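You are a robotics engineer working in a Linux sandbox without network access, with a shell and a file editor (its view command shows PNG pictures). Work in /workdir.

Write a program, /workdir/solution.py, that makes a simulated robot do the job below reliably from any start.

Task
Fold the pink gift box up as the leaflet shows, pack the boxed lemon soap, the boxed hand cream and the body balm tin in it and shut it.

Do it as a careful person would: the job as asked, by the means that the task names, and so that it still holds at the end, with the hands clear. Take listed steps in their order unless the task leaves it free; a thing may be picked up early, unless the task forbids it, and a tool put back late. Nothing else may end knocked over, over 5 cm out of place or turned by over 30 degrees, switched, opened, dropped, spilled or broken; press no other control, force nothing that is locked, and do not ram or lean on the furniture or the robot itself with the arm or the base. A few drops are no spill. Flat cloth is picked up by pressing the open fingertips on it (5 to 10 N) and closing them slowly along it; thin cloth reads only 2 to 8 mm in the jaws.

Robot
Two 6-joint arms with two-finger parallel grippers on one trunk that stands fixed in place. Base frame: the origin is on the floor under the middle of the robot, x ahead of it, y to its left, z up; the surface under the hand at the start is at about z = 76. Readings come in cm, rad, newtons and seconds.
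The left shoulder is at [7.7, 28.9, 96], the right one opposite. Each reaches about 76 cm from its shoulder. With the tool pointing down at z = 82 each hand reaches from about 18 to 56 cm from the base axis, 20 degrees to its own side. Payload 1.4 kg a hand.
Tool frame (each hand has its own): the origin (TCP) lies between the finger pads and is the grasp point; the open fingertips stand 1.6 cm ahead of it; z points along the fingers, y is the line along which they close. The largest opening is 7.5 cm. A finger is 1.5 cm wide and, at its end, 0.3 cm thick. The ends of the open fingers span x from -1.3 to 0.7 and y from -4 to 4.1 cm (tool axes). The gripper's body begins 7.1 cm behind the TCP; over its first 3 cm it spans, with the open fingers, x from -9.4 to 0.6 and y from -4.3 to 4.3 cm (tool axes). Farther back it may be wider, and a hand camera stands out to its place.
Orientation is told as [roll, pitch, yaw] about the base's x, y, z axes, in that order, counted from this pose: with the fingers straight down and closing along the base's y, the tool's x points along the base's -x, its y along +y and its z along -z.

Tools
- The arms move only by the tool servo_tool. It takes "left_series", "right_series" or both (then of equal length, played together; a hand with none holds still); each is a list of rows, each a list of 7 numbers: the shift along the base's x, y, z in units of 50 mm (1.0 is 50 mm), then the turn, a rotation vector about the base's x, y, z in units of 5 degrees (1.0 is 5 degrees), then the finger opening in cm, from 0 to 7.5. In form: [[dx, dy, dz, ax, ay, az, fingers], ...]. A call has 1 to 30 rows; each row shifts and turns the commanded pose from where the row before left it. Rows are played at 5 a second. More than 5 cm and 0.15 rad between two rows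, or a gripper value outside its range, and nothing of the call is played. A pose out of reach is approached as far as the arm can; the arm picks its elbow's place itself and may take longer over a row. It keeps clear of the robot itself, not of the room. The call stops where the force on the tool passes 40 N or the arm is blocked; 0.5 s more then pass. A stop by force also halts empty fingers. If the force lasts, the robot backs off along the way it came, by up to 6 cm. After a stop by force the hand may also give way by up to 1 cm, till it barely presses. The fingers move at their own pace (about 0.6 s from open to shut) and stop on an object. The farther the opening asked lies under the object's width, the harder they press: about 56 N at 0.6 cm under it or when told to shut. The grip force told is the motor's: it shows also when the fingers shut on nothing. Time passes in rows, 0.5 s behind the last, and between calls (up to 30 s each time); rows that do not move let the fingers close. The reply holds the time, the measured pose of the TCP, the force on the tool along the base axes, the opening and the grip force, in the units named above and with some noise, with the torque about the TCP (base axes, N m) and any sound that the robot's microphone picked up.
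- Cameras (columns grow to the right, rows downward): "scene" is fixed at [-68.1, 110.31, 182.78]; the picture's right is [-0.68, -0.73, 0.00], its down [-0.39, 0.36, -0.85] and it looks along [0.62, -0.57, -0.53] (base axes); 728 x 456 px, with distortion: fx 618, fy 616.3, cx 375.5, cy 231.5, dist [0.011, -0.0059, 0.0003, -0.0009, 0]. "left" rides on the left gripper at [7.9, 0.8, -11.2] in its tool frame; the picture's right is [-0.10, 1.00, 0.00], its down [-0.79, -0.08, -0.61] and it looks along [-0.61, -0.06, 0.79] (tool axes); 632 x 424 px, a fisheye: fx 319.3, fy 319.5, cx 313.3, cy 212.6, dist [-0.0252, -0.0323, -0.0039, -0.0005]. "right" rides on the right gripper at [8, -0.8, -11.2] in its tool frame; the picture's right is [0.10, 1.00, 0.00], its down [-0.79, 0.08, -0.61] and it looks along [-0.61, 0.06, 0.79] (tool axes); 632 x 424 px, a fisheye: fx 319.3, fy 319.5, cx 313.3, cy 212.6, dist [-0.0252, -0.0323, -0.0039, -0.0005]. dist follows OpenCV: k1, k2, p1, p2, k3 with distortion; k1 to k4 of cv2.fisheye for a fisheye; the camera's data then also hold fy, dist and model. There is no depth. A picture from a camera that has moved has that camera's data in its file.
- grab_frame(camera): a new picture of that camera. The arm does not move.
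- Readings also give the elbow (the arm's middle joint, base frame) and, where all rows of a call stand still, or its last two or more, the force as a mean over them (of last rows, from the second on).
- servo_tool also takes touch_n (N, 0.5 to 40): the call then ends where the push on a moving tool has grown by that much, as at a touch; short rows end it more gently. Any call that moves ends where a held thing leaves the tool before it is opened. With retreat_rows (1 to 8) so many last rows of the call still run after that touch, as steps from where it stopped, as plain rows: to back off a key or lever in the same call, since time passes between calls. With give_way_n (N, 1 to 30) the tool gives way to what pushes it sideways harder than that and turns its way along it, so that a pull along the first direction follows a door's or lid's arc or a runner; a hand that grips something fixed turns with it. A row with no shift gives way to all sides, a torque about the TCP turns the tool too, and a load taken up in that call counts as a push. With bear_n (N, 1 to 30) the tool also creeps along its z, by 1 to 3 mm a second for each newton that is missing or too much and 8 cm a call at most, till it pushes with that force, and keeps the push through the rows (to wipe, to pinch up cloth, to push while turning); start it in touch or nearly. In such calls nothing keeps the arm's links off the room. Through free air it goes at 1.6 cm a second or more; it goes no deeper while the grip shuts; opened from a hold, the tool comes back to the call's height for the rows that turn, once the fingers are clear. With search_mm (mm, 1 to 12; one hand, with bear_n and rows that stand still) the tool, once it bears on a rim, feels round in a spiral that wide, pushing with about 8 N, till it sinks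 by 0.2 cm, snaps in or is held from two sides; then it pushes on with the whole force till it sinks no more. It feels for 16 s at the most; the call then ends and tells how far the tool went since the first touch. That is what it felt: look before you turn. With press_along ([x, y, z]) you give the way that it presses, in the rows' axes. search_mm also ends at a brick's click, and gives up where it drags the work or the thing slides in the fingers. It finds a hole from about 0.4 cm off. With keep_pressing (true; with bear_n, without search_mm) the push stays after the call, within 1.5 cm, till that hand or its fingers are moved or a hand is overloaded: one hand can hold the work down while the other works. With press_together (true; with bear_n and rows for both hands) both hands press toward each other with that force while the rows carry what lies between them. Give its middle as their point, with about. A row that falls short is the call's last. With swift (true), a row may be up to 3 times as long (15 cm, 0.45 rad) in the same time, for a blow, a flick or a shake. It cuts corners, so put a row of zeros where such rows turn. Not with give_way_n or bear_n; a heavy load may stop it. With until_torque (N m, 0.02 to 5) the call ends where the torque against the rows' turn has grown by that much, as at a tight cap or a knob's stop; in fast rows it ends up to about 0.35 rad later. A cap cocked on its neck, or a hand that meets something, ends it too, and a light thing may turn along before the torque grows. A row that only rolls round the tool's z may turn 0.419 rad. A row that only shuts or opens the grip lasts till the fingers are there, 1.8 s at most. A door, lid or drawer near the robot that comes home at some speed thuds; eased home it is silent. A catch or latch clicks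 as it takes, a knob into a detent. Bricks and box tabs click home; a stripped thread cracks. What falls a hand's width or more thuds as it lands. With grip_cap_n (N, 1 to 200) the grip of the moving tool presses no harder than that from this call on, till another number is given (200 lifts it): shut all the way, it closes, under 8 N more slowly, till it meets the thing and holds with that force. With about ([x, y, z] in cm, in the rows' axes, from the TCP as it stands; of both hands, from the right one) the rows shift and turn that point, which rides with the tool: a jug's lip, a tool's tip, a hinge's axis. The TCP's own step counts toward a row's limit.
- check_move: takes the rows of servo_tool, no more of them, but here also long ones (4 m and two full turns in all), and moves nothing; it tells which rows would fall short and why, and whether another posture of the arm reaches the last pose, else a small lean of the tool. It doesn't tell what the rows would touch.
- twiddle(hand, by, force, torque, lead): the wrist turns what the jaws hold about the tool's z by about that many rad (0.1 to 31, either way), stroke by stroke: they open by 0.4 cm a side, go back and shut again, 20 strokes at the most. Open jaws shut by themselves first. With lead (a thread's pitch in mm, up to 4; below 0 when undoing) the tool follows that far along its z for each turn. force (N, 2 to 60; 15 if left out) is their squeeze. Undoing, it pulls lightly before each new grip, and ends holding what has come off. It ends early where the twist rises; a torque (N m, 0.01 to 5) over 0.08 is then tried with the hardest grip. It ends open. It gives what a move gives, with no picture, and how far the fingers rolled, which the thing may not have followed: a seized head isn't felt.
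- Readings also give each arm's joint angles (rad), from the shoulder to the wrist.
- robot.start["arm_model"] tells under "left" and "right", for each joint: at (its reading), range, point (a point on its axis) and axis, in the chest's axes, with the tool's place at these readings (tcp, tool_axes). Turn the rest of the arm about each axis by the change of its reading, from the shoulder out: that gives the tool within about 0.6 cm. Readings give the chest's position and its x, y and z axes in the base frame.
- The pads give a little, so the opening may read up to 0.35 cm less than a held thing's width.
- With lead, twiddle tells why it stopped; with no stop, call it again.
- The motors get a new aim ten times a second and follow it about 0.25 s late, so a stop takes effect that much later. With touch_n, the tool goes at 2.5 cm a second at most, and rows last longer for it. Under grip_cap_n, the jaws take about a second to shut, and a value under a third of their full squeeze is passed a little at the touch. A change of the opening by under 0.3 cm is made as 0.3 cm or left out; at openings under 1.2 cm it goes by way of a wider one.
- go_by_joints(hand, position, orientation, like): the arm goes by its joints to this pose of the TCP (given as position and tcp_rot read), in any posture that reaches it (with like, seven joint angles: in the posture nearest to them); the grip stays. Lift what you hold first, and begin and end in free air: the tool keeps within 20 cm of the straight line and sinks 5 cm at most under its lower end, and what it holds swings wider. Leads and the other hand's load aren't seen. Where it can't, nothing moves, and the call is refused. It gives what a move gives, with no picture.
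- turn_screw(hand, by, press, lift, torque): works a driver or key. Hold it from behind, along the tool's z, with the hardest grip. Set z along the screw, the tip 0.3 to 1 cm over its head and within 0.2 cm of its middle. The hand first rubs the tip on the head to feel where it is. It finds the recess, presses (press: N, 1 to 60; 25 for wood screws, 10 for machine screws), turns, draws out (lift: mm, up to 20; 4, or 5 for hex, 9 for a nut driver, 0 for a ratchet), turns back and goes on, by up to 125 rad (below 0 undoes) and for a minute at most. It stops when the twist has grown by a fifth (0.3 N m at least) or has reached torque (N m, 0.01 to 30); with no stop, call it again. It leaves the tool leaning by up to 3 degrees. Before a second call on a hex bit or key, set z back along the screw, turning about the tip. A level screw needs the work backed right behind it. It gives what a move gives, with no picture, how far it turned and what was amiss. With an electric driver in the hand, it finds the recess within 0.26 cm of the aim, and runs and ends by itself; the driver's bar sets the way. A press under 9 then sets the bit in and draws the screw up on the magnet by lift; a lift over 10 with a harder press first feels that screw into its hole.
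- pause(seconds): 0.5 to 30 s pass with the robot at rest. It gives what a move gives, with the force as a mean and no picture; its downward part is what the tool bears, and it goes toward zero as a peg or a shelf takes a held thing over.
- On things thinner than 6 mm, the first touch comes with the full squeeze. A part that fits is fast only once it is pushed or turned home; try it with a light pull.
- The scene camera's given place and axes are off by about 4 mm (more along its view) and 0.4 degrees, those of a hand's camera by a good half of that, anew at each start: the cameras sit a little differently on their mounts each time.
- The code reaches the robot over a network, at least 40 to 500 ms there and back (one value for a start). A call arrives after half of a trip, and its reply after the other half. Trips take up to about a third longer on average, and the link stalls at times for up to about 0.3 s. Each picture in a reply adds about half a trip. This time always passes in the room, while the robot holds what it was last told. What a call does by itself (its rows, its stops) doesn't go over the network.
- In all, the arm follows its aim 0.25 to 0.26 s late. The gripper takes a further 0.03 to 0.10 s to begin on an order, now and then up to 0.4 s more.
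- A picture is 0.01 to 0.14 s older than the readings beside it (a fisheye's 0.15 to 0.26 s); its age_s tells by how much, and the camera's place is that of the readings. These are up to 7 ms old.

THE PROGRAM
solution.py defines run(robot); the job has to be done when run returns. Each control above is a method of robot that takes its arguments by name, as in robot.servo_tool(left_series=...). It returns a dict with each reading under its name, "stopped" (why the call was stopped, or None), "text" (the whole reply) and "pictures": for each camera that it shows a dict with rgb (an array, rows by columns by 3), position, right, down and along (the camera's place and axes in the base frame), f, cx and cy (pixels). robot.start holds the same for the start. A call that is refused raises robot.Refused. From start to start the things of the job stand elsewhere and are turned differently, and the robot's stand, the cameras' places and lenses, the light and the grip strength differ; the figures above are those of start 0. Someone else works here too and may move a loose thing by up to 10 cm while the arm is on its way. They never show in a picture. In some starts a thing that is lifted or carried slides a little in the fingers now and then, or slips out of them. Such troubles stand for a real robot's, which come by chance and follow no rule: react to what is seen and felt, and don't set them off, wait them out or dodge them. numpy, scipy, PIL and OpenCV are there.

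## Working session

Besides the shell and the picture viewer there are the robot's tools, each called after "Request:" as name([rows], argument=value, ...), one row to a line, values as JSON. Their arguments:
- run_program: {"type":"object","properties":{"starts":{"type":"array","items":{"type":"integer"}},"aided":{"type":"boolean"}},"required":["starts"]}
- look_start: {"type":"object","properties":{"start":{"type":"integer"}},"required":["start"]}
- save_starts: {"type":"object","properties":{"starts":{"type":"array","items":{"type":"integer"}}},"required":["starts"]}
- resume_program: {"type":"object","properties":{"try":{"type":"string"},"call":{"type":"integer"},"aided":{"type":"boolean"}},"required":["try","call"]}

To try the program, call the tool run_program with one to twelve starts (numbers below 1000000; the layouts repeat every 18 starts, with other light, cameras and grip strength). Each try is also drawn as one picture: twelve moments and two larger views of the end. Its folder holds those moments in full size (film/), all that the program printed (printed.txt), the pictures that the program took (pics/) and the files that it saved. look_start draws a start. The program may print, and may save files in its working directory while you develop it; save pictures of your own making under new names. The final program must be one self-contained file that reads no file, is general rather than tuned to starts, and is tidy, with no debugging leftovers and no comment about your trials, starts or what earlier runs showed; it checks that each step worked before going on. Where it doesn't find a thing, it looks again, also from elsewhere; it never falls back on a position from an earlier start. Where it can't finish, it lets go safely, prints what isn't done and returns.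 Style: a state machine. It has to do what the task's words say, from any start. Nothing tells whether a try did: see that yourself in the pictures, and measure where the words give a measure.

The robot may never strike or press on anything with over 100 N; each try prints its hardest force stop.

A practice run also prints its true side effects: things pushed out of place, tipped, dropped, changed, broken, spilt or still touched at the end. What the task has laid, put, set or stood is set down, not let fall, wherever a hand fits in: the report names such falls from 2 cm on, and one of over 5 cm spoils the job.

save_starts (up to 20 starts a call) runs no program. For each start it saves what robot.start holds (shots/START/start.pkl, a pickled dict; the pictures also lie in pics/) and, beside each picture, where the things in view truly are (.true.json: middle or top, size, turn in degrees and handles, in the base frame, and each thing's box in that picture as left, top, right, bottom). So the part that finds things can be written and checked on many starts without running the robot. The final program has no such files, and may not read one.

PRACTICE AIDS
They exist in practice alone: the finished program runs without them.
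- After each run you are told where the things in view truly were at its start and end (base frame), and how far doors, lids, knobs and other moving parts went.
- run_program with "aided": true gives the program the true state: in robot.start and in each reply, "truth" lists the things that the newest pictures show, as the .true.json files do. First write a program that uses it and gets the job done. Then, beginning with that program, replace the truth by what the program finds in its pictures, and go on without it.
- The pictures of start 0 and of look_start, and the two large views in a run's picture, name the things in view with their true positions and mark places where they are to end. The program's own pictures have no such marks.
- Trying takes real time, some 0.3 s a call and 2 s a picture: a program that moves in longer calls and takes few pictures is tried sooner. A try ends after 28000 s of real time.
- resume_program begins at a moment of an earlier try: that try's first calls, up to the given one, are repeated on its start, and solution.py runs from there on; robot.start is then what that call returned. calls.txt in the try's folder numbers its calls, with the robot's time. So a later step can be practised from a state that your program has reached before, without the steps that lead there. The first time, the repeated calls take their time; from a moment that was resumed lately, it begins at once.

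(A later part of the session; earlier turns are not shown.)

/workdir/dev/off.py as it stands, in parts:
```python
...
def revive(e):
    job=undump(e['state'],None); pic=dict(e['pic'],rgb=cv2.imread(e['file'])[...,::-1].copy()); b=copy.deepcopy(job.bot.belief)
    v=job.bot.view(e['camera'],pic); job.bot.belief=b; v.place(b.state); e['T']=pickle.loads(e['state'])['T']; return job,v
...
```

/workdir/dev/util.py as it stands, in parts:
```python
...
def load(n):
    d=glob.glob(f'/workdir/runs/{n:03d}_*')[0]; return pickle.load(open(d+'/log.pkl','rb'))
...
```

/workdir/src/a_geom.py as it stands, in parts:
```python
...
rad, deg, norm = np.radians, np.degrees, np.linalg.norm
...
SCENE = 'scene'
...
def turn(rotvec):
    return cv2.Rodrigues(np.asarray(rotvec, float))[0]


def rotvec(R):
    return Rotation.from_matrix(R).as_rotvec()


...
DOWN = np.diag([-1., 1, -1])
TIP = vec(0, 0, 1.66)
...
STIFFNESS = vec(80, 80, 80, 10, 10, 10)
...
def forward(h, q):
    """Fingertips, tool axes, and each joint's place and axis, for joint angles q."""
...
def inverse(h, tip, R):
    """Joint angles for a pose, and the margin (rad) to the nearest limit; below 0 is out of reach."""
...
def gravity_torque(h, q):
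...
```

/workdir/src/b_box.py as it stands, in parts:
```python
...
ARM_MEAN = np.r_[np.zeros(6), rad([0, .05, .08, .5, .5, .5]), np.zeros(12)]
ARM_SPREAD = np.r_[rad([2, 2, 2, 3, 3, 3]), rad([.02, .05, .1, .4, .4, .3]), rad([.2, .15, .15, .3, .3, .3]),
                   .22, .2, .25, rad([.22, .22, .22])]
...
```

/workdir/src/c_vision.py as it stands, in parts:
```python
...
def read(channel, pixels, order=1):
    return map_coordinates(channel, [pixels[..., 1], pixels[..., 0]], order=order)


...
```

```bash
cd /workdir/dev; for i in 22 23 24 25 26 27 28 29 30 31 32 33 34; do echo "--- e$i"; cat e$i.py; done; echo; cat cal1.py cal2.py
```

```text
--- e22
def run(robot):
    B=D2(Count(robot,180)); B.restore(BLOB)
    B.up('left'); B.sync(); park(B,'left'); holdb(B,'right',-4,u=2)
    overfold3(B,'left',-1,60); park(B,'right'); B.sync(); move_box(B,'left',-1,2,[33,-10,np.pi]); park(B,'left'); holdb(B,'right',-11); mark(B,'s1')
    for su in (-1,1): turn_ear(B,'left',su,1,142,4.5,3.4); B.sync()
    park(B,'left'); park(B,'right'); holdb(B,'left',12,15)
    for su in (-1,1): turn_ear(B,'right',su,-1,142,4.5,3.4); B.sync()
    park(B,'right'); park(B,'left'); B.sync(); mark(B,'s2'); h='left'; u=-1.5
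    pinch(B,h,np.array([u,19.38,0]),Y,0,cap=11,steps=(14,28))
    pinch(B,h,np.array([u,19.3,0]),Y,0,cap=11,steps=(15,28)); mark(B,'s3'); B.save()
--- e23
def run(robot):
    B=D2(Count(robot,281)); B.restore(BLOB); h='left'
    prefold(B,h); mark(B,'s4'); u=-1
    b0=tr(B,'wall top')+tr(B,'inner wall'); b0=60 if b0>200 else b0
    approach(B,h,u); mark(B,'s5')
    track(B,h,*fork(85,b0-5,u,Mb=0),'land')
    for b in (70,80,90,100,110,120,132,144,156,168):
        track(B,h,*fork(85,b,u,r=np.interp(b,[120,168],[3,2.8]),Mb=22*np.clip((b-b0)/45,0,1)),b)
    B.snap('right')
    B.do(h,[([u,8.35,2.4],[0,-3,-4],hand(0),0.)],None,v=.4,w=.06); grip(B,h,0,2); B.tell(h,'shut'); print(B.r['text'][-200:]); B.snap('right'); B.snap(h); mark(B,'s6'); B.save()
--- e24
def run(robot):
    B=D2(Count(robot,209)); B.restore(BLOB); pass
    for su in (-1,1): turn_ear(B,'left',su,1,151,4.5,3.4); B.sync()
    park(B,'left'); park(B,'right'); holdb(B,'left',12,15)
    for su in (-1,1): turn_ear(B,'right',su,-1,148,4.5,3.4); B.sync()
    park(B,'right'); park(B,'left'); B.sync(); move_box(B,'left',-1,2,[31.6,-15,np.pi]); mark(B,'s2'); h='left'; u=-2.5
    pinch(B,h,np.array([u,19.38,0]),Y,0,cap=11,steps=(13,25))
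    pinch(B,h,np.array([u,19.3,0]),Y,0,cap=11,steps=(13,25)); B.fly(h,[28,10,90],hand(0)); mark(B,'s3')
    prefold(B,h,-4); mark(B,'s4'); u=-2.5
    b0=tr(B,'wall top')+tr(B,'inner wall'); b0=60 if b0>200 else b0
    approach(B,h,u); mark(B,'s5')
    track(B,h,*fork(86,max(b0,55),u,Mb=0),'land')
    for b in (70,80,90,100,110,120,132,144,156,168):
        track(B,h,*fork(86,b,u,r=np.interp(b,[120,168],[3,2.8]),Mb=22*np.clip((b-b0)/45,0,1)),b)
    B.snap('right')
    B.do(h,[([u,8.35,2.4],[0,-3,-4],hand(0),0.)],None,v=.4,w=.06); grip(B,h,0,2); B.tell(h,'shut'); print(B.r['text'][-200:]); B.snap('right'); B.snap(h); mark(B,'s6'); B.save()
--- e25
def run(robot):
    B=D2(Count(robot,291)); B.restore(BLOB); h='left'
    prefold(B,h,-3); mark(B,'s4'); u=-2.5
    b0=tr(B,'wall top')+tr(B,'inner wall'); b0=60 if b0>200 else b0; f0=tr(B,'front wall'); f0=32 if f0>100 else f0
    B.sync(); approach(B,h,u,f0); mark(B,'s5')
    if tr(B,'front wall')<70: return
    track(B,h,*fork(86,max(b0,55),u,Mb=0),'land')
    for b in (70,80,90,100,110,120,132,144,156,168):
        track(B,h,*fork(86,b,u,r=np.interp(b,[120,168],[3,2.8]),Mb=22*np.clip((b-b0)/45,0,1)),b)
    B.snap('right')
    B.do(h,[([u,8.35,2.4],[0,-3,-4],hand(0),0.)],None,v=.4,w=.06); grip(B,h,0,2); B.tell(h,'shut'); B.snap('right'); B.snap(h); mark(B,'s6'); B.save()
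--- e26
def run(robot):
    B=D2(Count(robot,333)); B.restore(BLOB); h='left'
    grip(B,h,0,2,grip_cap_n=10); B.tell(h,'cap')
    R=hand(0,-26); B.do(h,[([-4,8.3,3.2],[-3,0,0],hand(0,-12)),([-5.5,8.3,3.2],[-3,0,0],R)],None,v=.6,w=.06,tag='lean')
    for z,F in ((2.4,4),(2,9),(1.6,15),(1.4,22)): B.do(h,[([-5.5,8.3,z],[0,0,-F])],R,M=np.array([0,.1*F,0]),v=.4,tag=z)
    B.snap('right'); grip(B,h,3,grip_cap_n=200); B.do(h,[[-5.5,8.3,8]],hand(0,-10),tag='off'); B.snap(h); mark(B,'s7'); B.save()
--- e27
def run(robot):
    B=D2(Count(robot,343)); B.restore(BLOB); h='left'
    B.up('right',14); B.fly('right',[30,-45,94],hand(0)); B.sync()
    B.over(h,[0,8.3,8],hand(0),g=0); B.do(h,[[0,8.3,6],([0,8.3,5.3],-25*UP)],hand(0),v=.5,tag='press'); B.do(h,[[0,8.3,8]],hand(0),tag='off')
    take_front(B); shift(B,[32,-8,np.pi],3); raise_lid(B); mark(B,'s8')
    shift(B,[32,-2,rad(150)]); mark(B,'s9'); B.snap('scene')
    b,l=tr(B,'back wall'),tr(B,'lid'); print(b,l)
    if b==148 or l==148: b,l=53,22
    wing(B,1,b,l); mark(B,'s10')
    wing(B,-1,b,l); mark(B,'s11'); B.save()
--- e28
def lidnow(B):
    T={t['name'][14:]:t['now'] for t in B.r['truth']+(B.log[-1]['truth'] or []) if 'now' in t}; return T.get('back wall',53),T.get('lid',20)
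def run(robot):
    B=D2(Count(robot,343)); B.restore(BLOB); h='left'
    B.up('right',12); B.sync(); R=hand(0,0,-20)
    B.fly('right',[32,-32,92],hand(0))
    B.over(h,[0,8,8],hand(-90),g=0); B.follow(h,[[0,8,6.2]],hand(-90)); B.do(h,[([0,8,5.3],-28*UP)],hand(-90),v=.5,tag="press"); B.do(h,[[0,8,7.5]],hand(-90),tag="off"); B.hold(h,0,3,R,15,z0=9)
    ear_again(B,'right',1,-1,last=125); ear_again(B,'right',-1,-1,last=110); B.fly('right',[32,-38,92],hand(0))
    B.do(h,[[0,3,9]],R,tag='off'); B.sync()
    take_side(B); shift(B,[33,-7,0],0); mark(B,'s8'); raise_lid(B); mark(B,'s9')
    B.snap('right'); b,l=lidnow(B); print(b,l)
    if b<30: B.save(); return
    shift(B,[33,-2,-12]); wing(B,-1,b,l); mark(B,'s10')
    shift(B,[32,-2,-30]); wing(B,1,b,l); mark(B,'s11'); B.save()
--- e29
def lidnow(B):
    T={t['name'][14:]:t['now'] for t in B.r['truth']+(B.log[-1]['truth'] or []) if 'now' in t}; return T.get('back wall',53),T.get('lid',4)
def run(robot):
    B=D2(Count(robot,382)); B.restore(BLOB); h='left'
    grip(B,h,3); B.follow(h,[PW],RW,tol=.3,n=2); grip(B,h,0)
    raise_lid(B); mark(B,'s9')
    B.snap('left'); b,l=lidnow(B); print(b,l)
    if b<30: B.save(); return
    shift(B,[33,0,-12]); wing(B,-1,b,l); mark(B,'s10'); B.snap('left'); b,l=lidnow(B)
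    shift(B,[32,-1,-30]); wing(B,1,b,l); mark(B,'s11'); B.snap('left'); b,l=lidnow(B)
    shift(B,[33,-8,-5]); flap(B,b,l); mark(B,'s12'); B.save()
--- e30
def lidnow(B):
    T={t['name'][14:]:t['now'] for t in B.r['truth']+(B.log[-1]['truth'] or []) if 'now' in t}; return T.get('back wall',39),T.get('lid',0)
def run(robot):
    B=D2(Count(robot,393)); B.restore(BLOB); h='left'
    shift(B,[33,1,-25],15); B.snap('left'); b,l=lidnow(B); print(b,l)
    wing(B,-1,b,l); mark(B,'s10'); B.snap('left'); b,l=lidnow(B); print(b,l)
    wing(B,1,b,l,b1=48); mark(B,'s11'); B.snap('left')
    shift(B,[33,-4,-5]); B.snap('left'); b,l=lidnow(B); print(b,l); flap(B,b,l); mark(B,'s12'); B.snap('left'); B.save()
--- e31
def lidnow(B):
    T={t['name'][14:]:t['now'] for t in B.r['truth']+(B.log[-1]['truth'] or []) if 'now' in t}; b,l=T.get('back wall',39),T.get('lid',0); B.A.update(bw=b,l=l); return b,l
def run(robot):
    B=D2(Count(robot,393)); B.restore(BLOB); h='left'; D2.over=over2; B.t=0
    B.A=dict(Fs=89,Ns=89,Ffe=90,Nfe=90,Fbe=87,Nbe=87,fw=90,wt=84,iw=96,bw=38)
    route(B,'right',np.array([36,-46,97.]),hand(40,20,10))
    shift(B,[33,1,-25],15); B.snap('left'); b,l=lidnow(B); print(b,l)
    wing(B,-1,b,l); B.A['Nlw']=90; mark(B,'s10'); B.snap('left'); b,l=lidnow(B); print(b,l)
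    wing(B,1,b,l,b1=48); B.A['Flw']=90; mark(B,'s11'); B.snap('left'); route(B,'right',np.array([36,-46,97.]),hand(0,20,10))
    shift(B,[33,-2,-3]); B.snap('left'); b,l=lidnow(B); print(b,l); flap(B,b,l); mark(B,'s12'); B.snap('left'); B.save()
--- e32
def run(robot):
    B=D2(Count(robot,440)); B.restore(BLOB); D2.over=over2; B.t=0
    B.A=dict(Fs=89,Ns=89,Ffe=90,Nfe=90,Fbe=87,Nbe=87,fw=90,wt=84,iw=96,bw=40,lf=55,Nlw=90,Flw=90)
    grip(B,'left',3); B.up('left',12); route(B,'left',np.array([24,21,96.]),hand(0)); route(B,'right',np.array([36,-40,97.]),hand(0,20,10))
    for n,c,y in (('boxed hand cream',[56.5,-13.8],-98),('boxed lemon soap',[58.9,0],-98),('body balm tin',[54.4,-26.2],0)):
        h=pack(B,n,np.array(c),y)
        route(B,h,*((np.array([24,21,96.]),hand(0)) if h=='left' else (np.array([36,-40,97.]),hand(0,20,10))))
    mark(B,'s13'); B.snap('left'); B.save()
--- e33
def run(robot):
    B=D2(Count(robot,496)); B.restore(BLOB); D2.over=over2; B.t=0; B.box=np.array([33,.1,rad(175)]); B.A['bw']=35
    h=pack(B,'boxed lemon soap',np.array([60.4-.4,-.5+.5]),-99)
    route(B,h,*((np.array([24,21,96.]),hand(0)) if h=='left' else (np.array([36,-40,97.]),hand(0,20,10)))); B.sync()
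    mark(B,'s14'); close1(B); mark(B,'s15'); close2(B,90-tr(B,'lid') if tr(B,'lid')<100 else 22); B.save()
--- e34
def run(robot):
    B=D2(Count(robot,532)); B.restore(BLOB); D2.over=over2; B.sync(); close4(B); B.save()

exec(open('/workdir/dev/off.py').read())
D=[]
for s in (0,1,2,9,10,16):
    for e in looks(56,s):
        if e['camera']==SCENE or '' not in e['T']: continue
        job,v=revive(e); bot=job.bot; h=e['camera']; arm=bot.left if h==LEFT else bot.right
        if e['call']==0: continue
        f=Fit(v,bot.belief); b=f.belief; v.place(b.state); E=Edges(v,b.box); sl=v.slope(E.point,E.normal); J=np.c_[-sl,np.cross(sl,E.point-v.position)]
        # free camera refinement
        for it in range(3):
            E=Edges(v,b.box); sl=v.slope(E.point,E.normal); J=np.c_[-sl,np.cross(sl,E.point-v.position)]; sh,ok=find_edges(v,E.pixel,E.normal,np.full(len(sl),3.),E.strip,E.lined); w=ok*~E.lined/(1+sh**2)
            I=(J.T*w)@J; d=np.linalg.solve(I+np.diag([1,1,1,300,300,300]),(J.T*w)@sh); v.position=v.position+d[:3]; v.axes=turn(d[3:])@v.axes
        tb=truth_box(e['T'],None,e['fresh']); p=tb.world(b.box.local(v.position)); R=tb.axes@b.box.axes.T@v.axes
        q,give=v.locate.args; D.append((s,h,e['call'],q,give,arm.seat,p,R,I,np.sqrt((w*(sh-J@d)**2).sum()/w.sum())))
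pickle.dump(D,open('/tmp/cal.pkl','wb')); print(len(D),np.mean([d[-1] for d in D]))
exec(open('/workdir/dev/off.py').read())
D=pickle.load(open('/tmp/cal.pkl','rb'))
def fit(kg,sd_flex=1,sd_base=0,show=False,back=0):
    tot=[];X=[]
    for key in sorted({d[:2] for d in D}):
        S=[d for d in D if d[:2]==key]; h=key[1]
        sd=np.r_[ARM_SPREAD[:6],ARM_SPREAD[6:12]*sd_flex,ARM_SPREAD[18:],np.full(3,sd_base+1e-4),np.full(6,rad(back)+1e-6)]; mean=np.r_[ARM_MEAN[:12],np.zeros(15)]
        W=[np.linalg.inv(np.linalg.cholesky(np.linalg.inv(d[8]+np.eye(6)*1e-3)*1.5+np.diag(np.r_[[.07]*3,rad([.12]*3)]**2))) for d in S]; G=[gravity_torque(h,d[3]) for d in S]
        def raw(x):
            o=[]
            for (_,_,_,q,give,seat,p,R,I,_),g in zip(S,G):
                tip,Rt,*_=forward(h,q+x[:6]+x[6:12]*(g-kg*STIFFNESS*give)+x[21:27]*np.sign(give)); o.append(np.r_[tip+x[18:21]+Rt@(seat[0]+x[12:15])-p,rotvec(Rt@turn(x[15:18])@seat[1]@R.T)])
            return o
        r=least_squares(lambda x:np.r_[(x-mean)/sd,np.concatenate([w@e for w,e in zip(W,raw(x))])],mean,x_scale=sd); tot.append(2*r.cost); x=r.x; X.append(x)
        if show: print(key,'%.0f/%d'%(2*r.cost,6*len(S)),deg(x[:12]).round(2),x[12:15],deg(x[15:18]),x[18:21],deg(x[21:]))
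    return np.sum(tot).round(),6*len(D)
for a in [(1,),(0,),(-1,),(0,4),(0,1,.5),(0,1,0,False,.3)]: print(a,fit(*a))
fit(0,3,0,True)
```

View /workdir/start0/pics/000_scene.png

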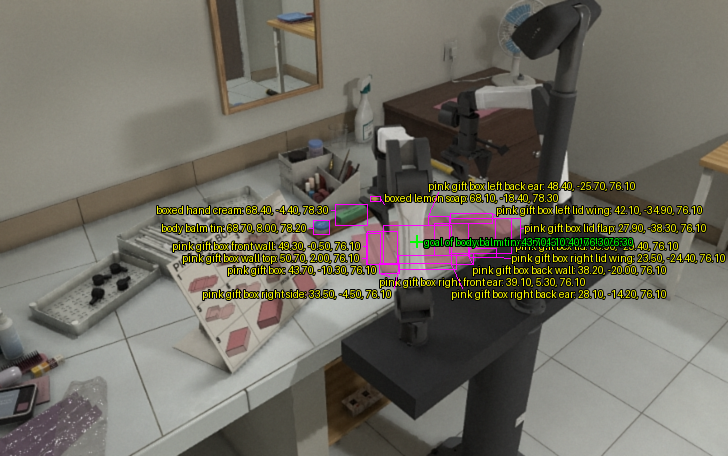

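```bash
cd /workdir; cat runs/056_start9/log.txt; ls runs/056_start9; du -sh runs; df -h . | tail -1
```

```text
calls.txt
end.pkl
film
film.png
looks.pkl
m22.pkl
pics
printed.txt
solution.py
574M	runs
/dev/vda        252G  2.1G   80G   3% /cat: runs/056_start9/log.txt: No such file or directory
```

```bash
cd /workdir/dev; python3 - <<'E'
s=open('cal1.py').read()
s=s.replace("if e['camera']==SCENE or '' not in e['T']: continue\n        job,v=revive(e);","if e['camera']==SCENE: continue\n        job,v=revive(e)\n        if '' not in e['T']: continue\n       ")
open('cal1.py','w').write(s)
E
time python3 cal1.py && time python3 cal2.py; cat ../runs/056_start9/printed.txt | head -50
```

```text
90 0.20361021118100114
(1,) (np.float64(883.0), 540)
(0,) (np.float64(933.0), 540)
(-1,) (np.float64(945.0), 540)
(0, 4) (np.float64(875.0), 540)
(0, 1, 0.5) (np.float64(539.0), 540)
(0, 1, 0, False, 0.3) (np.float64(547.0), 540)
(0, 'left') 46/30 [ 0.57 -2.82  0.45 -2.63 -1.04 -2.66  0.    0.13  0.29  0.22  1.56  0.46] [0.21 0.25 0.12] [-0.22  0.07 -0.05] [-0. -0. -0.] [-0.  0. -0.  0.  0. -0.]
(0, 'right') 33/60 [ 0.02 -1.54  1.2  -0.76  0.91  3.09  0.    0.09 -0.04  0.74  0.46  0.75] [-0.08  0.17  0.12] [-0.17 -0.2  -0.03] [-0. -0.  0.] [-0. -0.  0. -0. -0. -0.]
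(1, 'left') 107/30 [-0.75  2.78 -0.95  3.28  0.29 -4.69 -0.    0.01 -0.56  0.91  0.06  0.78] [-0.15 -0.1  -0.15] [-0.25 -0.1   0.05] [ 0. -0.  0.] [-0. -0.  0. -0. -0. -0.]
(1, 'right') 76/60 [ 0.64  0.7  -1.4   1.31  2.57 -0.37  0.   -0.02  0.02  0.44  0.19  1.04] [-0.03  0.    0.1 ] [ 0.13  0.06 -0.  ] [ 0. -0.  0.] [-0. -0. -0. -0. -0. -0.]
(2, 'left') 77/30 [ 0.33 -0.04 -1.2  -0.1   0.63 -0.45 -0.    0.07  0.11  0.53  0.27  0.57] [-0.15 -0.12  0.1 ] [-0.05 -0.03  0.03] [-0. -0. -0.] [-0.  0.  0.  0. -0. -0.]
(2, 'right') 60/60 [ 0.13 -2.71  1.11 -2.1  -0.17  1.65 -0.    0.14  0.12  0.86  0.69  0.76] [-0.01  0.    0.33] [-0.13  0.11  0.01] [-0. -0. -0.] [-0. -0. -0.  0.  0. -0.]
(9, 'left') 40/30 [-1.27 -0.6   0.01  0.79 -1.74  3.27 -0.    0.13 -0.1   0.65  0.7   0.73] [ 0.24  0.11 -0.25] [-0.39 -0.05 -0.04] [-0. -0.  0.] [-0.  0.  0. -0. -0. -0.]
(9, 'right') 156/60 [-0.93  4.17 -2.64  3.9   2.86 -2.9  -0.   -0.16  0.05  0.25 -0.35  0.75] [-0.42  0.04  0.37] [-0.2  -0.03 -0.02] [ 0. -0.  0.] [-0. -0.  0. -0.  0.  0.]
(10, 'left') 25/30 [ 0.07  1.27 -1.2   1.59  1.12 -1.27  0.    0.   -0.08  0.78  0.73  0.8 ] [ 0.29 -0.19 -0.29] [-0.18  0.12  0.06] [ 0. -0.  0.] [-0. -0.  0.  0. -0. -0.]
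(10, 'right') 203/60 [-2.68  2.47 -2.58  4.18 -2.19 -1.5  -0.   -0.03  0.05  0.92  0.11  1.09] [-0.08  0.07  0.06] [ 0.06 -0.1  -0.03] [ 0. -0. -0.] [-0. -0.  0.  0. -0. -0.]
(16, 'left') 14/30 [ 0.76 -0.7   0.21 -0.53  2.18  0.17 -0.    0.08 -0.05  0.76  0.61  0.67] [0.22 0.16 0.04] [-0.11  0.01 -0.04] [-0. -0.  0.] [-0. -0.  0.  0. -0. -0.]
(16, 'right') 48/60 [-0.03  2.97 -2.88  2.86  2.04 -0.66 -0.   -0.18  0.16 -0.17  0.2   0.71] [-0.28  0.13  0.09] [-0.14 -0.08 -0.03] [ 0. -0.  0.] [-0. -0. -0.  0. -0.  0.]
  look@0 s 115/215 s1 BAD e[-0.3  3.5 -2. ]? 
  look@0 l 130/137 s2 e[-1.   0.3 -4. ]? 
  look@0 r 150/174 s1 e[-0.6  0.3 -3. ]? 
  look@3 l 77/87 s1 e[-0.5  0.2 -3.1] 
  look@5 l 125/137 s4 e[-0.1 -0.5 -2.7] 
  look@7 l 86/138 s2 e[-0.2 -0.5 -2.4] 
  look@9 l 127/138 s7 e[-0.3 -0.6 -1.8] 
  look@11 l 130/176 s1 e[-0.3 -0.6 -1.6] 
cal l [ 0.   0.  -0.9  0.5 -2.   3.3  0.   0.1  0.1  0.6  0.5  0.5] [ 0.14  0.15 -0.14] [-0.67  0.12 -0.13]
  look@14 r 124/138 s1 e[-0.4 -0.6 -1.5] 
  look@16 r 101/160 s4 e[-0.7 -0.9 -2. ] 
  look@18 r 92/116 s2 e[-0.7 -0.8 -2. ] 
  look@20 r 90/140 s1 e[-0.7 -0.8 -2.1] 
cal r [-1.3 -0.5  1.1  2.9  2.7 -1.7  0.   0.   0.1  0.6  0.5  0.5] [-0.27 -0.06  0.56] [-0.05 -0.1   0.34]
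  look@22 s 112/214 s4 BAD e[-0.7 -0.9 -2.2] 
## survey @22 t62  [26.3  5.5  5. ]
  look@24 r 101/122 s1 e[-0.7 -0.9 -2.2] 
  down r [-0.1 -5.3  0.4] F [ 0 -2  7] g7.0  [26.3  5.5  5. ]
  dragged r [ 2.1 -9.9  0.3] F [0 4 7] g7.0  [27.5  3.4  4. ]
  wanted [28.4 -0.6  1.7] [  2.5 -10.4   0.3]
  look@29 r 97/114 s2 e[-0.7 -1.3 -2. ] 
  look@31 r 101/119 s7 e[-0.8 -1.3 -2. ] 
  down r [-0.2 -5.2  0.4] F [ 0 -1 12] g7.0  [27.5  3.3  4. ]
  dragged r [  2.4 -10.1   0.3] F [-2  5  8] g7.0  [29.3  0.7  3. ]
  wanted [29.7 -3.2  1. ] [  2.7 -10.3   0.3]
  look@37 r 96/113 s2 e[-0.8 -1.6 -2.5] 
  look@39 r 102/118 s3 e[-0.9 -1.5 -2.5] 
  down r [-0.2 -5.3  0.4] F [ 0 -1 11] g7.0  [29.3  0.7  3. ]
  dragged r [ 2.3 -9.9  0.3] F [-1  5  9] g7.0  [30.9 -1.8  2. ]
  wanted [31.3 -6.   0.1] [  2.9 -10.3   0.3]
  look@45 r 90/112 s3 e[-1.  -1.7 -2.2] 
pinch (np.float64(22.0), np.float64(0.71), 'left hand would fall short: row 1 (row 1: the arm would meet')
side (np.float64(24.0), np.float64(0.8), '')
side2 (np.float64(22.0), np.float64(0.88), '')
over (np.float64(24.0), np.float64(0.98), '')
over0 (np.float64(22.0), np.float64(1.08), '')
o45 (np.float64(20.0), np.float64(1.05), '')
o0 (np.float64(16.0), np.float64(0.85), '')
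o-135 (np.float64(26.0), np.float64(0.67), '')
END calls 95 sim 100 real 77
real	0m26.817s
user	0m26.576s
sys	0m0.362s

real	0m10.586s
user	0m10.751s
sys	0m0.020s
```

```bash
cd /workdir/dev; sed -i 's/^for a in .*$/for a in [(1,1,.5),(1,1,0,False,.3),(1,1,.5,False,.3),(0,1,.5,False,.3)]: print(a,fit(*a))/; s/^fit(0,3,0,True)/fit(1,1,.5,True,.3)/' cal2.py; python3 cal2.py; python3 - <<'E'
import pickle,numpy as np
for n in range(0,18,2):
    s=pickle.load(open(f'/workdir/shots/{n}/start.pkl','rb')); print(n,s['chest position'],s['chest axes'][0],s['arm_model']['left']['joints'][0] if 'joints' in s['arm_model']['left'] else list(s['arm_model']['left'])[:3])
E
```

```text
(1, 1, 0.5) (np.float64(502.0), 540)
(1, 1, 0, False, 0.3) (np.float64(541.0), 540)
(1, 1, 0.5, False, 0.3) (np.float64(307.0), 540)
(0, 1, 0.5, False, 0.3) (np.float64(316.0), 540)
(0, 'left') 18/30 [-0.57 -1.21  0.45 -2.58 -1.02 -3.63  0.    0.09  0.06  0.32  0.66  0.5 ] [ 0.13  0.19 -0.12] [-0.01 -0.03 -0.03] [-0.99 -0.41  0.03] [-0.15  0.07  0.06  0.08 -0.07  0.04]
(0, 'right') 11/60 [ 0.34 -0.74 -0.01 -0.55  0.85  3.34 -0.    0.06  0.07  0.41  0.47  0.48] [-0.09  0.16  0.18] [-0.15 -0.24 -0.02] [-0.18 -0.31  0.09] [-0.14  0.02  0.02  0.01 -0.01  0.01]
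(1, 'left') 44/30 [-0.23  0.   -0.59  2.15  0.51 -4.28 -0.    0.1   0.07 -0.12  0.4   0.53] [-0.36 -0.03  0.03] [ 0.07 -0.08  0.03] [ 0.81 -0.35  0.35] [-0.26 -0.12 -0.13 -0.02 -0.16  0.01]
(1, 'right') 40/60 [ 1.04 -0.77  0.15  0.8   2.59  0.02  0.    0.04  0.02  0.4   0.46  0.64] [-0.07  0.02  0.09] [ 0.04  0.06 -0.  ] [ 0.61 -0.02  0.09] [-0.17 -0.11  0.03 -0.02 -0.07 -0.09]
(2, 'left') 19/30 [-0.5   0.39 -0.7  -0.59  0.62 -1.12 -0.    0.07  0.02  0.34  0.18  0.48] [-0.16 -0.17  0.13] [ 0.04 -0.01  0.05] [-0.48 -0.4   0.21] [-0.1  -0.03  0.02 -0.01 -0.2  -0.28]
(2, 'right') 26/60 [-0.34 -0.97 -0.3  -1.32 -0.27  1.19 -0.    0.07  0.03  0.69  0.4   0.52] [-0.02  0.07  0.2 ] [-0.14  0.01 -0.01] [-0.62 -0.11 -0.19] [-0.14  0.    0.02  0.07 -0.03 -0.11]
(9, 'left') 22/30 [-1.27 -0.31 -0.54  0.35 -1.65  3.29  0.    0.04  0.09  0.42  0.57  0.44] [ 0.23  0.12 -0.17] [-0.13  0.05 -0.05] [-0.04  0.1   0.15] [-0.04  0.35  0.19  0.02 -0.07 -0.27]
(9, 'right') 38/60 [ 0.66  0.13  0.03  3.73  2.69 -1.48  0.    0.02  0.08  0.37  0.63  0.49] [-0.31 -0.09  0.38] [-0.24 -0.06  0.02] [ 1.78  0.1  -0.36] [-0.16  0.01  0.08  0.06  0.08 -0.05]
(10, 'left') 11/30 [ 0.23  0.2  -0.87  1.12  1.25 -1.15  0.    0.05  0.09  0.5   0.52  0.52] [ 0.12 -0.1  -0.25] [-0.09  0.25  0.03] [ 0.21 -0.06  0.09] [-0.19 -0.06  0.04  0.08 -0.16  0.03]
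(10, 'right') 57/60 [-1.   -0.97 -1.28  5.21 -2.17  0.02 -0.    0.11  0.07  0.64  0.31  0.51] [-0.09 -0.09  0.24] [ 0.11 -0.05  0.02] [ 1.39 -0.4  -0.74] [-0.2   0.11  0.19  0.15 -0.05 -0.21]
(16, 'left') 8/30 [ 0.27 -0.43 -0.1  -0.79  2.1  -0.34  0.    0.08  0.06  0.45  0.5   0.51] [ 0.16  0.12 -0.  ] [ 0.01 -0.06 -0.03] [-0.27 -0.24  0.17] [-0.13  0.05  0.06 -0.05 -0.07 -0.01]
(16, 'right') 13/60 [ 0.93  0.02 -0.48  2.42  2.03  0.25  0.    0.04  0.03  0.43  0.44  0.48] [-0.22  0.14  0.  ] [-0.09 -0.13 -0.03] [ 0.99 -0.16 -0.12] [-0.12 -0.04  0.05  0.06  0.02  0.04]
0 [0.01, -0.01, 96.0] [1.0, -0.0002, 0.0] ['at', 'range', 'point']
2 [0.0, -0.01, 95.99] [1.0, -0.0002, 0.0] ['at', 'range', 'point']
4 [0.0, -0.01, 96.0] [1.0, -0.0002, 0.0] ['at', 'range', 'point']
6 [-0.01, -0.0, 96.0] [1.0, -0.0002, 0.0] ['at', 'range', 'point']
8 [-0.01, -0.0, 95.99] [1.0, -0.0002, 0.0] ['at', 'range', 'point']
10 [0.0, 0.0, 96.0] [1.0, 0.0, 0.0] ['at', 'range', 'point']
12 [0.01, -0.01, 96.02] [1.0, -0.0002, 0.0] ['at', 'range', 'point']
14 [0.01, 0.01, 96.01] [1.0, -0.0002, 0.0] ['at', 'range', 'point']
16 [0.01, 0.01, 96.01] [1.0, -0.0002, 0.0] ['at', 'range', 'point']
```

```bash
cd /workdir/dev; cat > cal3.py <<'E'
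exec(open('/workdir/dev/off.py').read())
D=pickle.load(open('/tmp/cal.pkl','rb'))
def fit(base=0,tool=0,trot=0,joint=(2,2,2,3,3,3),back=.25,show=False,brot=0):
    tot=[];ev=0
    for key in sorted({d[:2] for d in D}):
        S=[d for d in D if d[:2]==key]; h=key[1]
        sd=np.r_[rad(joint),ARM_SPREAD[6:12],ARM_SPREAD[18:],np.full(3,base+1e-4),np.full(6,rad(back)+1e-6),np.full(3,tool+1e-4),np.full(3,rad(trot)+1e-6),np.full(3,rad(brot)+1e-6)]; mean=np.r_[ARM_MEAN[:12],np.zeros(24)]
        W=[np.linalg.inv(np.linalg.cholesky(np.linalg.inv(d[8]+np.eye(6)*1e-3)*1.5+np.diag(np.r_[[.05]*3,rad([.1]*3)]**2))) for d in S]; G=[gravity_torque(h,d[3]) for d in S]
        def raw(x):
            o=[]
            for (_,_,_,q,give,seat,p,R,I,_),g in zip(S,G):
                tip,Rt,*_=forward(h,q+x[:6]+x[6:12]*(g-STIFFNESS*give)+x[21:27]*np.sign(give)); tip=tip+Rt@x[27:30]; Rt=turn(x[33:36])@Rt@turn(x[30:33]); o.append(np.r_[tip+x[18:21]+Rt@(seat[0]+x[12:15])-p,rotvec(Rt@turn(x[15:18])@seat[1]@R.T)])
            return o
        r=least_squares(lambda z:np.r_[z,np.concatenate([w@e for w,e in zip(W,raw(mean+z*sd))])],np.zeros(len(sd))); tot.append(2*r.cost); x=mean+r.x*sd; ev+=2*r.cost+np.linalg.slogdet(r.jac.T@r.jac)[1]
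        if show: print(key[0],key[1][0],'%.0f/%d'%(2*r.cost,6*len(S)),deg(x[:6]).round(1),'base',x[18:21].round(1),'tool',x[27:30].round(1),deg(x[30:36]).round(1))
    return np.sum(tot).round(),round(ev)
for a in [dict(),dict(base=.7),dict(tool=.7),dict(trot=3),dict(brot=3),dict(trot=3,joint=[.5]*6),dict(brot=3,joint=[.5]*6),dict(base=.7,joint=(.6,.6,.6,3,3,3))]: print(a,fit(**a))
fit(base=.7,tool=.7,show=True)
E
time python3 cal3.py
```

```text
{} (np.float64(691.0), 1631)
{'base': 0.7} (np.float64(341.0), 1367)
{'tool': 0.7} (np.float64(656.0), 1676)
{'trot': 3} (np.float64(674.0), 1747)
{'brot': 3} (np.float64(493.0), 1584)
{'trot': 3, 'joint': [0.5, 0.5, 0.5, 0.5, 0.5, 0.5]} (np.float64(1180.0), 2072)
{'brot': 3, 'joint': [0.5, 0.5, 0.5, 0.5, 0.5, 0.5]} (np.float64(952.0), 1852)
{'base': 0.7, 'joint': (0.6, 0.6, 0.6, 3, 3, 3)} (np.float64(369.0), 1329)
0 l 15/30 [-0.8 -0.7  0.1 -2.6 -1.1 -3.8] base [-1.2 -0.4  0.1] tool [ 0.1  0.2 -0.2] [-0. -0.  0. -0. -0.  0.]
0 r 11/60 [ 0.3 -0.7 -0.1 -0.4  0.8  3.3] base [-0.2 -0.4  0.1] tool [-0.1  0.2  0.3] [-0. -0.  0. -0. -0.  0.]
1 l 44/30 [-0.  -0.5 -0.   2.1  0.5 -4.1] base [ 1.1 -0.4  0.3] tool [-0.4 -0.   0.1] [ 0.  0.  0.  0. -0.  0.]
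1 r 48/60 [ 1.1 -1.   0.2  1.   2.6  0.1] base [ 0.7 -0.1  0.1] tool [-0.   0.   0.2] [ 0.  0. -0.  0.  0. -0.]
2 l 21/30 [-0.6  0.5 -0.5 -0.6  0.6 -1.3] base [-0.5 -0.4  0.3] tool [-0.2 -0.2  0.2] [ 0.  0. -0.  0. -0.  0.]
2 r 32/60 [-0.5 -1.  -0.5 -1.1 -0.3  1. ] base [-0.7 -0.1 -0.2] tool [-0.   0.1  0.3] [-0. -0.  0. -0. -0. -0.]
9 l 24/30 [-1.2 -0.1 -0.6  0.2 -1.6  3.4] base [-0.1  0.1  0.2] tool [ 0.2  0.1 -0.2] [-0.  0. -0.  0. -0. -0.]
9 r 30/60 [ 0.9 -0.4  0.4  3.9  2.7 -1.3] base [ 2.   0.1 -0.4] tool [-0.3 -0.1  0.5] [-0. -0. -0. -0. -0. -0.]
10 l 10/30 [ 0.2  0.3 -1.   1.1  1.2 -1.2] base [ 0.2 -0.1  0. ] tool [ 0.1 -0.1 -0.3] [-0.  0.  0.  0. -0. -0.]
10 r 66/60 [-0.7 -1.8 -0.9  5.3 -2.2  0.3] base [ 1.7 -0.4 -0.9] tool [-0.1 -0.1  0.2] [ 0. -0.  0. -0. -0. -0.]
16 l 7/30 [ 0.2 -0.4 -0.1 -0.9  2.1 -0.4] base [-0.3 -0.2  0.3] tool [0.2 0.1 0.1] [ 0. -0. -0. -0. -0. -0.]
16 r 11/60 [ 0.9 -0.3 -0.2  2.5  2.   0.2] base [ 1.1 -0.1 -0.2] tool [-0.2  0.2 -0. ] [-0. -0.  0.  0.  0.  0.]
real	0m23.850s
user	0m23.943s
sys	0m0.040s
```

```bash
cd /workdir/dev; cat > cal3.py <<'E'
exec(open('/workdir/dev/off.py').read())
D=pickle.load(open('/tmp/cal.pkl','rb'))
def q0(s,h):
    st=pickle.load(open(f'/workdir/shots/{s}/start.pkl','rb')); R=Rotation.from_euler('xyz',st[h+'_tcp_rot']).as_matrix()@DOWN
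    return inverse(h,st[h+'_position']+R@TIP,R)[0]
def fit(base=.25,joint=(.7,.7,.7,2.5,2,2.5),back=.25,show=False,flex=0,fs=1,tie=1):
    tot=[];ev=0
    for key in sorted({d[:2] for d in D}):
        S=[d for d in D if d[:2]==key]; h=key[1]; qs=q0(*key); t0,R0,*_=forward(h,qs); g0=gravity_torque(h,qs)
        sd=np.r_[rad(joint),ARM_SPREAD[6:12]*fs,ARM_SPREAD[18:],np.full(3,base+1e-4),np.full(6,rad(back)+1e-6)]; mean=np.r_[ARM_MEAN[:12],np.zeros(15)]
        W=[np.linalg.inv(np.linalg.cholesky(np.linalg.inv(d[8]+np.eye(6)*1e-3)*1.5+np.diag(np.r_[[.05]*3,rad([.1]*3)]**2))) for d in S]; G=[gravity_torque(h,d[3]) for d in S]
        def raw(x):
            o=[]; t1,R1,*_=forward(h,qs+x[:6]+flex*x[6:12]*g0); sh=x[18:21]-tie*(t1-R1@TIP-t0+R0@TIP)
            for (_,_,_,q,give,seat,p,R,I,_),g in zip(S,G):
                tip,Rt,*_=forward(h,q+x[:6]+x[6:12]*(g-STIFFNESS*give)+x[21:27]*np.sign(give)); o.append(np.r_[tip+sh+Rt@(seat[0]+x[12:15])-p,rotvec(Rt@turn(x[15:18])@seat[1]@R.T)])
            return o
        r=least_squares(lambda z:np.r_[z,np.concatenate([w@e for w,e in zip(W,raw(mean+z*sd))])],np.zeros(len(sd))); tot.append(2*r.cost); x=mean+r.x*sd; ev+=2*r.cost+np.linalg.slogdet(r.jac.T@r.jac)[1]
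        if show: print(key[0],key[1][0],'%.0f/%d'%(2*r.cost,6*len(S)),deg(x[:6]).round(1),'base',x[18:21].round(1),deg(x[6:12]),deg(x[21:]))
    return np.sum(tot).round(),round(ev)
for a in [dict(),dict(base=.1),dict(base=.5),dict(flex=1),dict(flex=1,base=.1),dict(fs=.4),dict(back=.12),dict(joint=(.4,.4,.4,2.5,2,2.5))]: print(a,fit(**a))
fit(show=True)
E
time python3 cal3.py
```

```text
{} (np.float64(463.0), 1351)
{'base': 0.1} (np.float64(832.0), 1687)
{'base': 0.5} (np.float64(378.0), 1305)
{'flex': 1} (np.float64(461.0), 1342)
{'flex': 1, 'base': 0.1} (np.float64(878.0), 1719)
{'fs': 0.4} (np.float64(493.0), 1349)
{'back': 0.12} (np.float64(500.0), 1301)
{'joint': (0.4, 0.4, 0.4, 2.5, 2, 2.5)} (np.float64(490.0), 1356)
0 l 22/30 [-0.9 -0.1 -0.1 -2.5 -1.1 -4. ] base [-0.3 -0.5  0.2] [ 0.    0.07 -0.    0.38  0.56  0.5 ] [-0.2   0.01  0.    0.07 -0.11  0.08]
0 r 16/60 [ 0.2 -0.3 -0.  -0.6  0.8  3.3] base [-0.  -0.1  0.2] [-0.    0.03  0.03  0.38  0.42  0.46] [-0.14 -0.    0.01  0.01 -0.01  0.01]
1 l 58/30 [ 0.1 -0.2  0.1  2.1  0.7 -3.9] base [0.5 0.5 0.3] [-0.    0.08  0.04 -0.16  0.41  0.53] [-0.29 -0.07 -0.16 -0.05 -0.1   0.09]
1 r 56/60 [ 1.  -0.6  0.3  0.8  2.6  0. ] base [ 0.2 -0.3  0.2] [ 0.    0.02 -0.01  0.39  0.41  0.67] [-0.17 -0.13  0.01 -0.01 -0.08 -0.08]
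2 l 24/30 [-0.6  0.3 -0.2 -0.5  0.6 -1.2] base [ 0.1 -0.1  0.1] [-0.    0.07 -0.06  0.29  0.11  0.48] [-0.1  -0.05 -0.03 -0.02 -0.19 -0.28]
2 r 37/60 [-0.3 -0.8 -0.1 -1.3 -0.3  1.2] base [-0.1 -0.4  0.1] [-0.    0.06 -0.    0.69  0.31  0.52] [-0.14  0.   -0.02  0.08 -0.02 -0.11]
9 l 32/30 [-1.1 -0.  -0.2  0.1 -1.6  3.5] base [ 0.1 -0.1  0.2] [0.   0.01 0.04 0.49 0.49 0.42] [-0.04  0.29  0.13  0.06 -0.09 -0.28]
9 r 76/60 [ 0.7 -0.4  0.1  3.8  2.7 -1.3] base [ 1.  -1.3 -0.2] [0.   0.04 0.16 0.36 0.71 0.5 ] [-0.17  0.02  0.11  0.07  0.09 -0.06]
10 l 15/30 [ 0.2 -0.1 -0.3  1.   1.2 -1.2] base [0.1 0.3 0.2] [0.   0.05 0.05 0.58 0.51 0.53] [-0.18 -0.03  0.02  0.11 -0.13  0.01]
10 r 99/60 [-0.6 -1.2 -0.5  4.7 -2.2  0.5] base [ 0.3 -1.2  0.3] [-0.    0.09  0.07  0.8   0.2   0.54] [-0.2   0.09  0.09  0.17 -0.02 -0.2 ]
16 l 13/30 [ 0.3 -0.4  0.2 -0.8  2.1 -0.3] base [-0.1  0.2  0.2] [0.   0.06 0.03 0.41 0.54 0.51] [-0.16  0.07  0.06 -0.04 -0.05  0.03]
16 r 17/60 [ 0.9 -0.3 -0.   2.4  2.   0.3] base [ 0.2 -0.5  0.1] [0.   0.04 0.01 0.42 0.43 0.47] [-0.12 -0.03  0.03  0.05  0.02  0.04]
real	0m18.481s
user	0m18.382s
sys	0m0.069s
```

```bash
cd /workdir/dev; cat > cal4.py <<'E'
exec(open('/workdir/dev/off.py').read())
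D=pickle.load(open('/tmp/cal.pkl','rb'))
def fit(base=.25,joint=(.7,.7,.7,2.5,2,2.5),back=.15,show=False,fs=.7,tie=(0,0,0,0,0,0),nom=None,corr=None):
    tot=[];ev=0; tie=np.array(tie)
    for key in sorted({d[:2] for d in D}):
        S=[d for d in D if d[:2]==key]; h=key[1]
        sd=np.r_[rad(joint),ARM_SPREAD[6:12]*fs,ARM_SPREAD[18:],np.ones(3)*base+1e-4,np.full(6,rad(back)+1e-6)]; mean=np.r_[ARM_MEAN[:12],np.zeros(15)]
        W=[np.linalg.inv(np.linalg.cholesky(np.linalg.inv(d[8]+np.eye(6)*1e-3)*1.5+np.diag(np.r_[[.05]*3,rad([.1]*3)]**2))) for d in S]; G=[gravity_torque(h,d[3]) for d in S]
        def full(z):
            x=mean+z*sd
            if corr: x[0]+=corr[0]*x[4]+corr[1]*x[5]; x[18]+=corr[2]*deg(x[3]); x[1]+=corr[3]*x[3]; x[2]+=corr[4]*x[3]
            return x
        def raw(x):
            o=[]
            for (_,_,_,q,give,seat,p,R,I,_),g in zip(S,G):
                e=x[:6]+x[6:12]*(g-STIFFNESS*give)+x[21:27]*np.sign(give); tip,Rt,*_=forward(h,q+e)
                if tie.any(): tip=forward(h,q+e-tie*x[:6])[0]
                o.append(np.r_[tip+x[18:21]+Rt@(seat[0]+x[12:15])-p,rotvec(Rt@turn(x[15:18])@seat[1]@R.T)])
            return o
        r=least_squares(lambda z:np.r_[z,np.concatenate([w@e for w,e in zip(W,raw(full(z)))])],np.zeros(len(sd))); tot.append(2*r.cost); x=full(r.x); ev+=2*r.cost+np.linalg.slogdet(r.jac.T@r.jac)[1]
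        if show: print(key[0],key[1][0],'%.0f/%d'%(2*r.cost,6*len(S)),deg(x[:6]).round(1),'base',x[18:21].round(1),deg(x[6:12]),deg(x[21:]))
    return np.sum(tot).round(),round(ev)
for a in [dict(base=.7),dict(tie=(0,0,0,1,1,1)),dict(tie=(0,0,0,1,0,0)),dict(tie=(1,1,1,1,1,1)),dict(corr=(.38,0,.42,0,0),joint=(.5,.6,.6,2.5,2,2.5)),dict(corr=(.38,0,0,.9,-.7),joint=(.5,.6,.6,2.5,2,2.5)),dict(corr=(.38,0,.42,-.1,0),joint=(.4,.4,.4,2.5,2,2.5))]: print(a,fit(**a))
fit(show=True,corr=(.38,0,.42,0,0),joint=(.5,.6,.6,2.5,2,2.5))
E
time python3 cal4.py
```

```text
{'base': 0.7} (np.float64(404.0), 1276)
{'tie': (0, 0, 0, 1, 1, 1)} (np.float64(822.0), 1638)
{'tie': (0, 0, 0, 1, 0, 0)} (np.float64(643.0), 1460)
{'tie': (1, 1, 1, 1, 1, 1)} (np.float64(920.0), 1701)
{'corr': (0.38, 0, 0.42, 0, 0), 'joint': (0.5, 0.6, 0.6, 2.5, 2, 2.5)} (np.float64(402.0), 1206)
{'corr': (0.38, 0, 0, 0.9, -0.7), 'joint': (0.5, 0.6, 0.6, 2.5, 2, 2.5)} (np.float64(571.0), 1373)
{'corr': (0.38, 0, 0.42, -0.1, 0), 'joint': (0.4, 0.4, 0.4, 2.5, 2, 2.5)} (np.float64(411.0), 1200)
0 l 20/30 [-0.7 -0.4 -0.2 -2.6 -1.1 -3.8] base [-1.2 -0.3  0.1] [0.   0.07 0.05 0.4  0.61 0.5 ] [-0.17  0.03  0.03  0.03 -0.08  0.05]
0 r 17/60 [ 0.2 -0.5 -0.1 -0.6  0.8  3.2] base [-0.3 -0.3  0.1] [-0.    0.05  0.06  0.41  0.47  0.48] [-0.14  0.01  0.02  0.01 -0.01  0.01]
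1 l 54/30 [ 0.2 -0.3 -0.4  2.5  0.5 -3.9] base [ 1.2 -0.3  0.1] [-0.    0.09  0.06  0.04  0.5   0.51] [-0.23 -0.08 -0.12  0.01 -0.1   0.02]
1 r 53/60 [ 1.1 -0.7 -0.2  1.1  2.6  0.1] base [ 0.6 -0.1  0.1] [0.   0.04 0.03 0.39 0.47 0.59] [-0.15 -0.1   0.02 -0.03 -0.07 -0.07]
2 l 33/30 [-0.3  0.1 -0.5 -0.5  0.7 -1. ] base [-0.3 -0.4  0.2] [-0.    0.07  0.02  0.41  0.26  0.5 ] [-0.12 -0.02  0.01  0.01 -0.17 -0.25]
2 r 36/60 [-0.4 -0.6 -0.3 -1.5 -0.3  1.1] base [-0.7 -0.1 -0. ] [-0.    0.06  0.02  0.67  0.4   0.52] [-0.13 -0.01  0.02  0.07 -0.02 -0.1 ]
9 l 33/30 [-1.1 -0.2 -0.2  0.2 -1.7  3.4] base [0.  0.1 0.2] [0.   0.04 0.06 0.42 0.54 0.48] [-0.04  0.22  0.09  0.02 -0.06 -0.23]
9 r 35/60 [ 0.9 -0.1  0.1  3.9  2.7 -1.3] base [ 2.   0.  -0.3] [0.   0.03 0.09 0.37 0.56 0.5 ] [-0.16  0.01  0.06  0.05  0.04 -0.05]
10 l 15/30 [ 0.3 -0.2 -0.4  1.1  1.3 -1.1] base [ 0.4 -0.1  0. ] [0.   0.05 0.07 0.49 0.56 0.51] [-0.17 -0.01  0.03  0.05 -0.12  0.01]
10 r 81/60 [-0.7 -1.  -0.2  4.4 -2.2  0.3] base [ 1.7 -0.4 -0.4] [0.   0.09 0.05 0.69 0.46 0.52] [-0.18  0.08  0.1   0.13 -0.03 -0.19]
16 l 13/30 [ 0.3 -0.2 -0.2 -0.7  2.1 -0.3] base [-0.3 -0.2  0.1] [0.   0.07 0.04 0.47 0.5  0.51] [-0.12  0.04  0.05 -0.03 -0.04 -0.02]
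16 r 12/60 [ 0.9 -0.2 -0.2  2.4  2.   0.2] base [ 1.1 -0.1 -0.1] [0.   0.04 0.03 0.44 0.48 0.48] [-0.11 -0.02  0.03  0.04  0.02  0.05]
real	0m17.095s
user	0m17.008s
sys	0m0.059s
```

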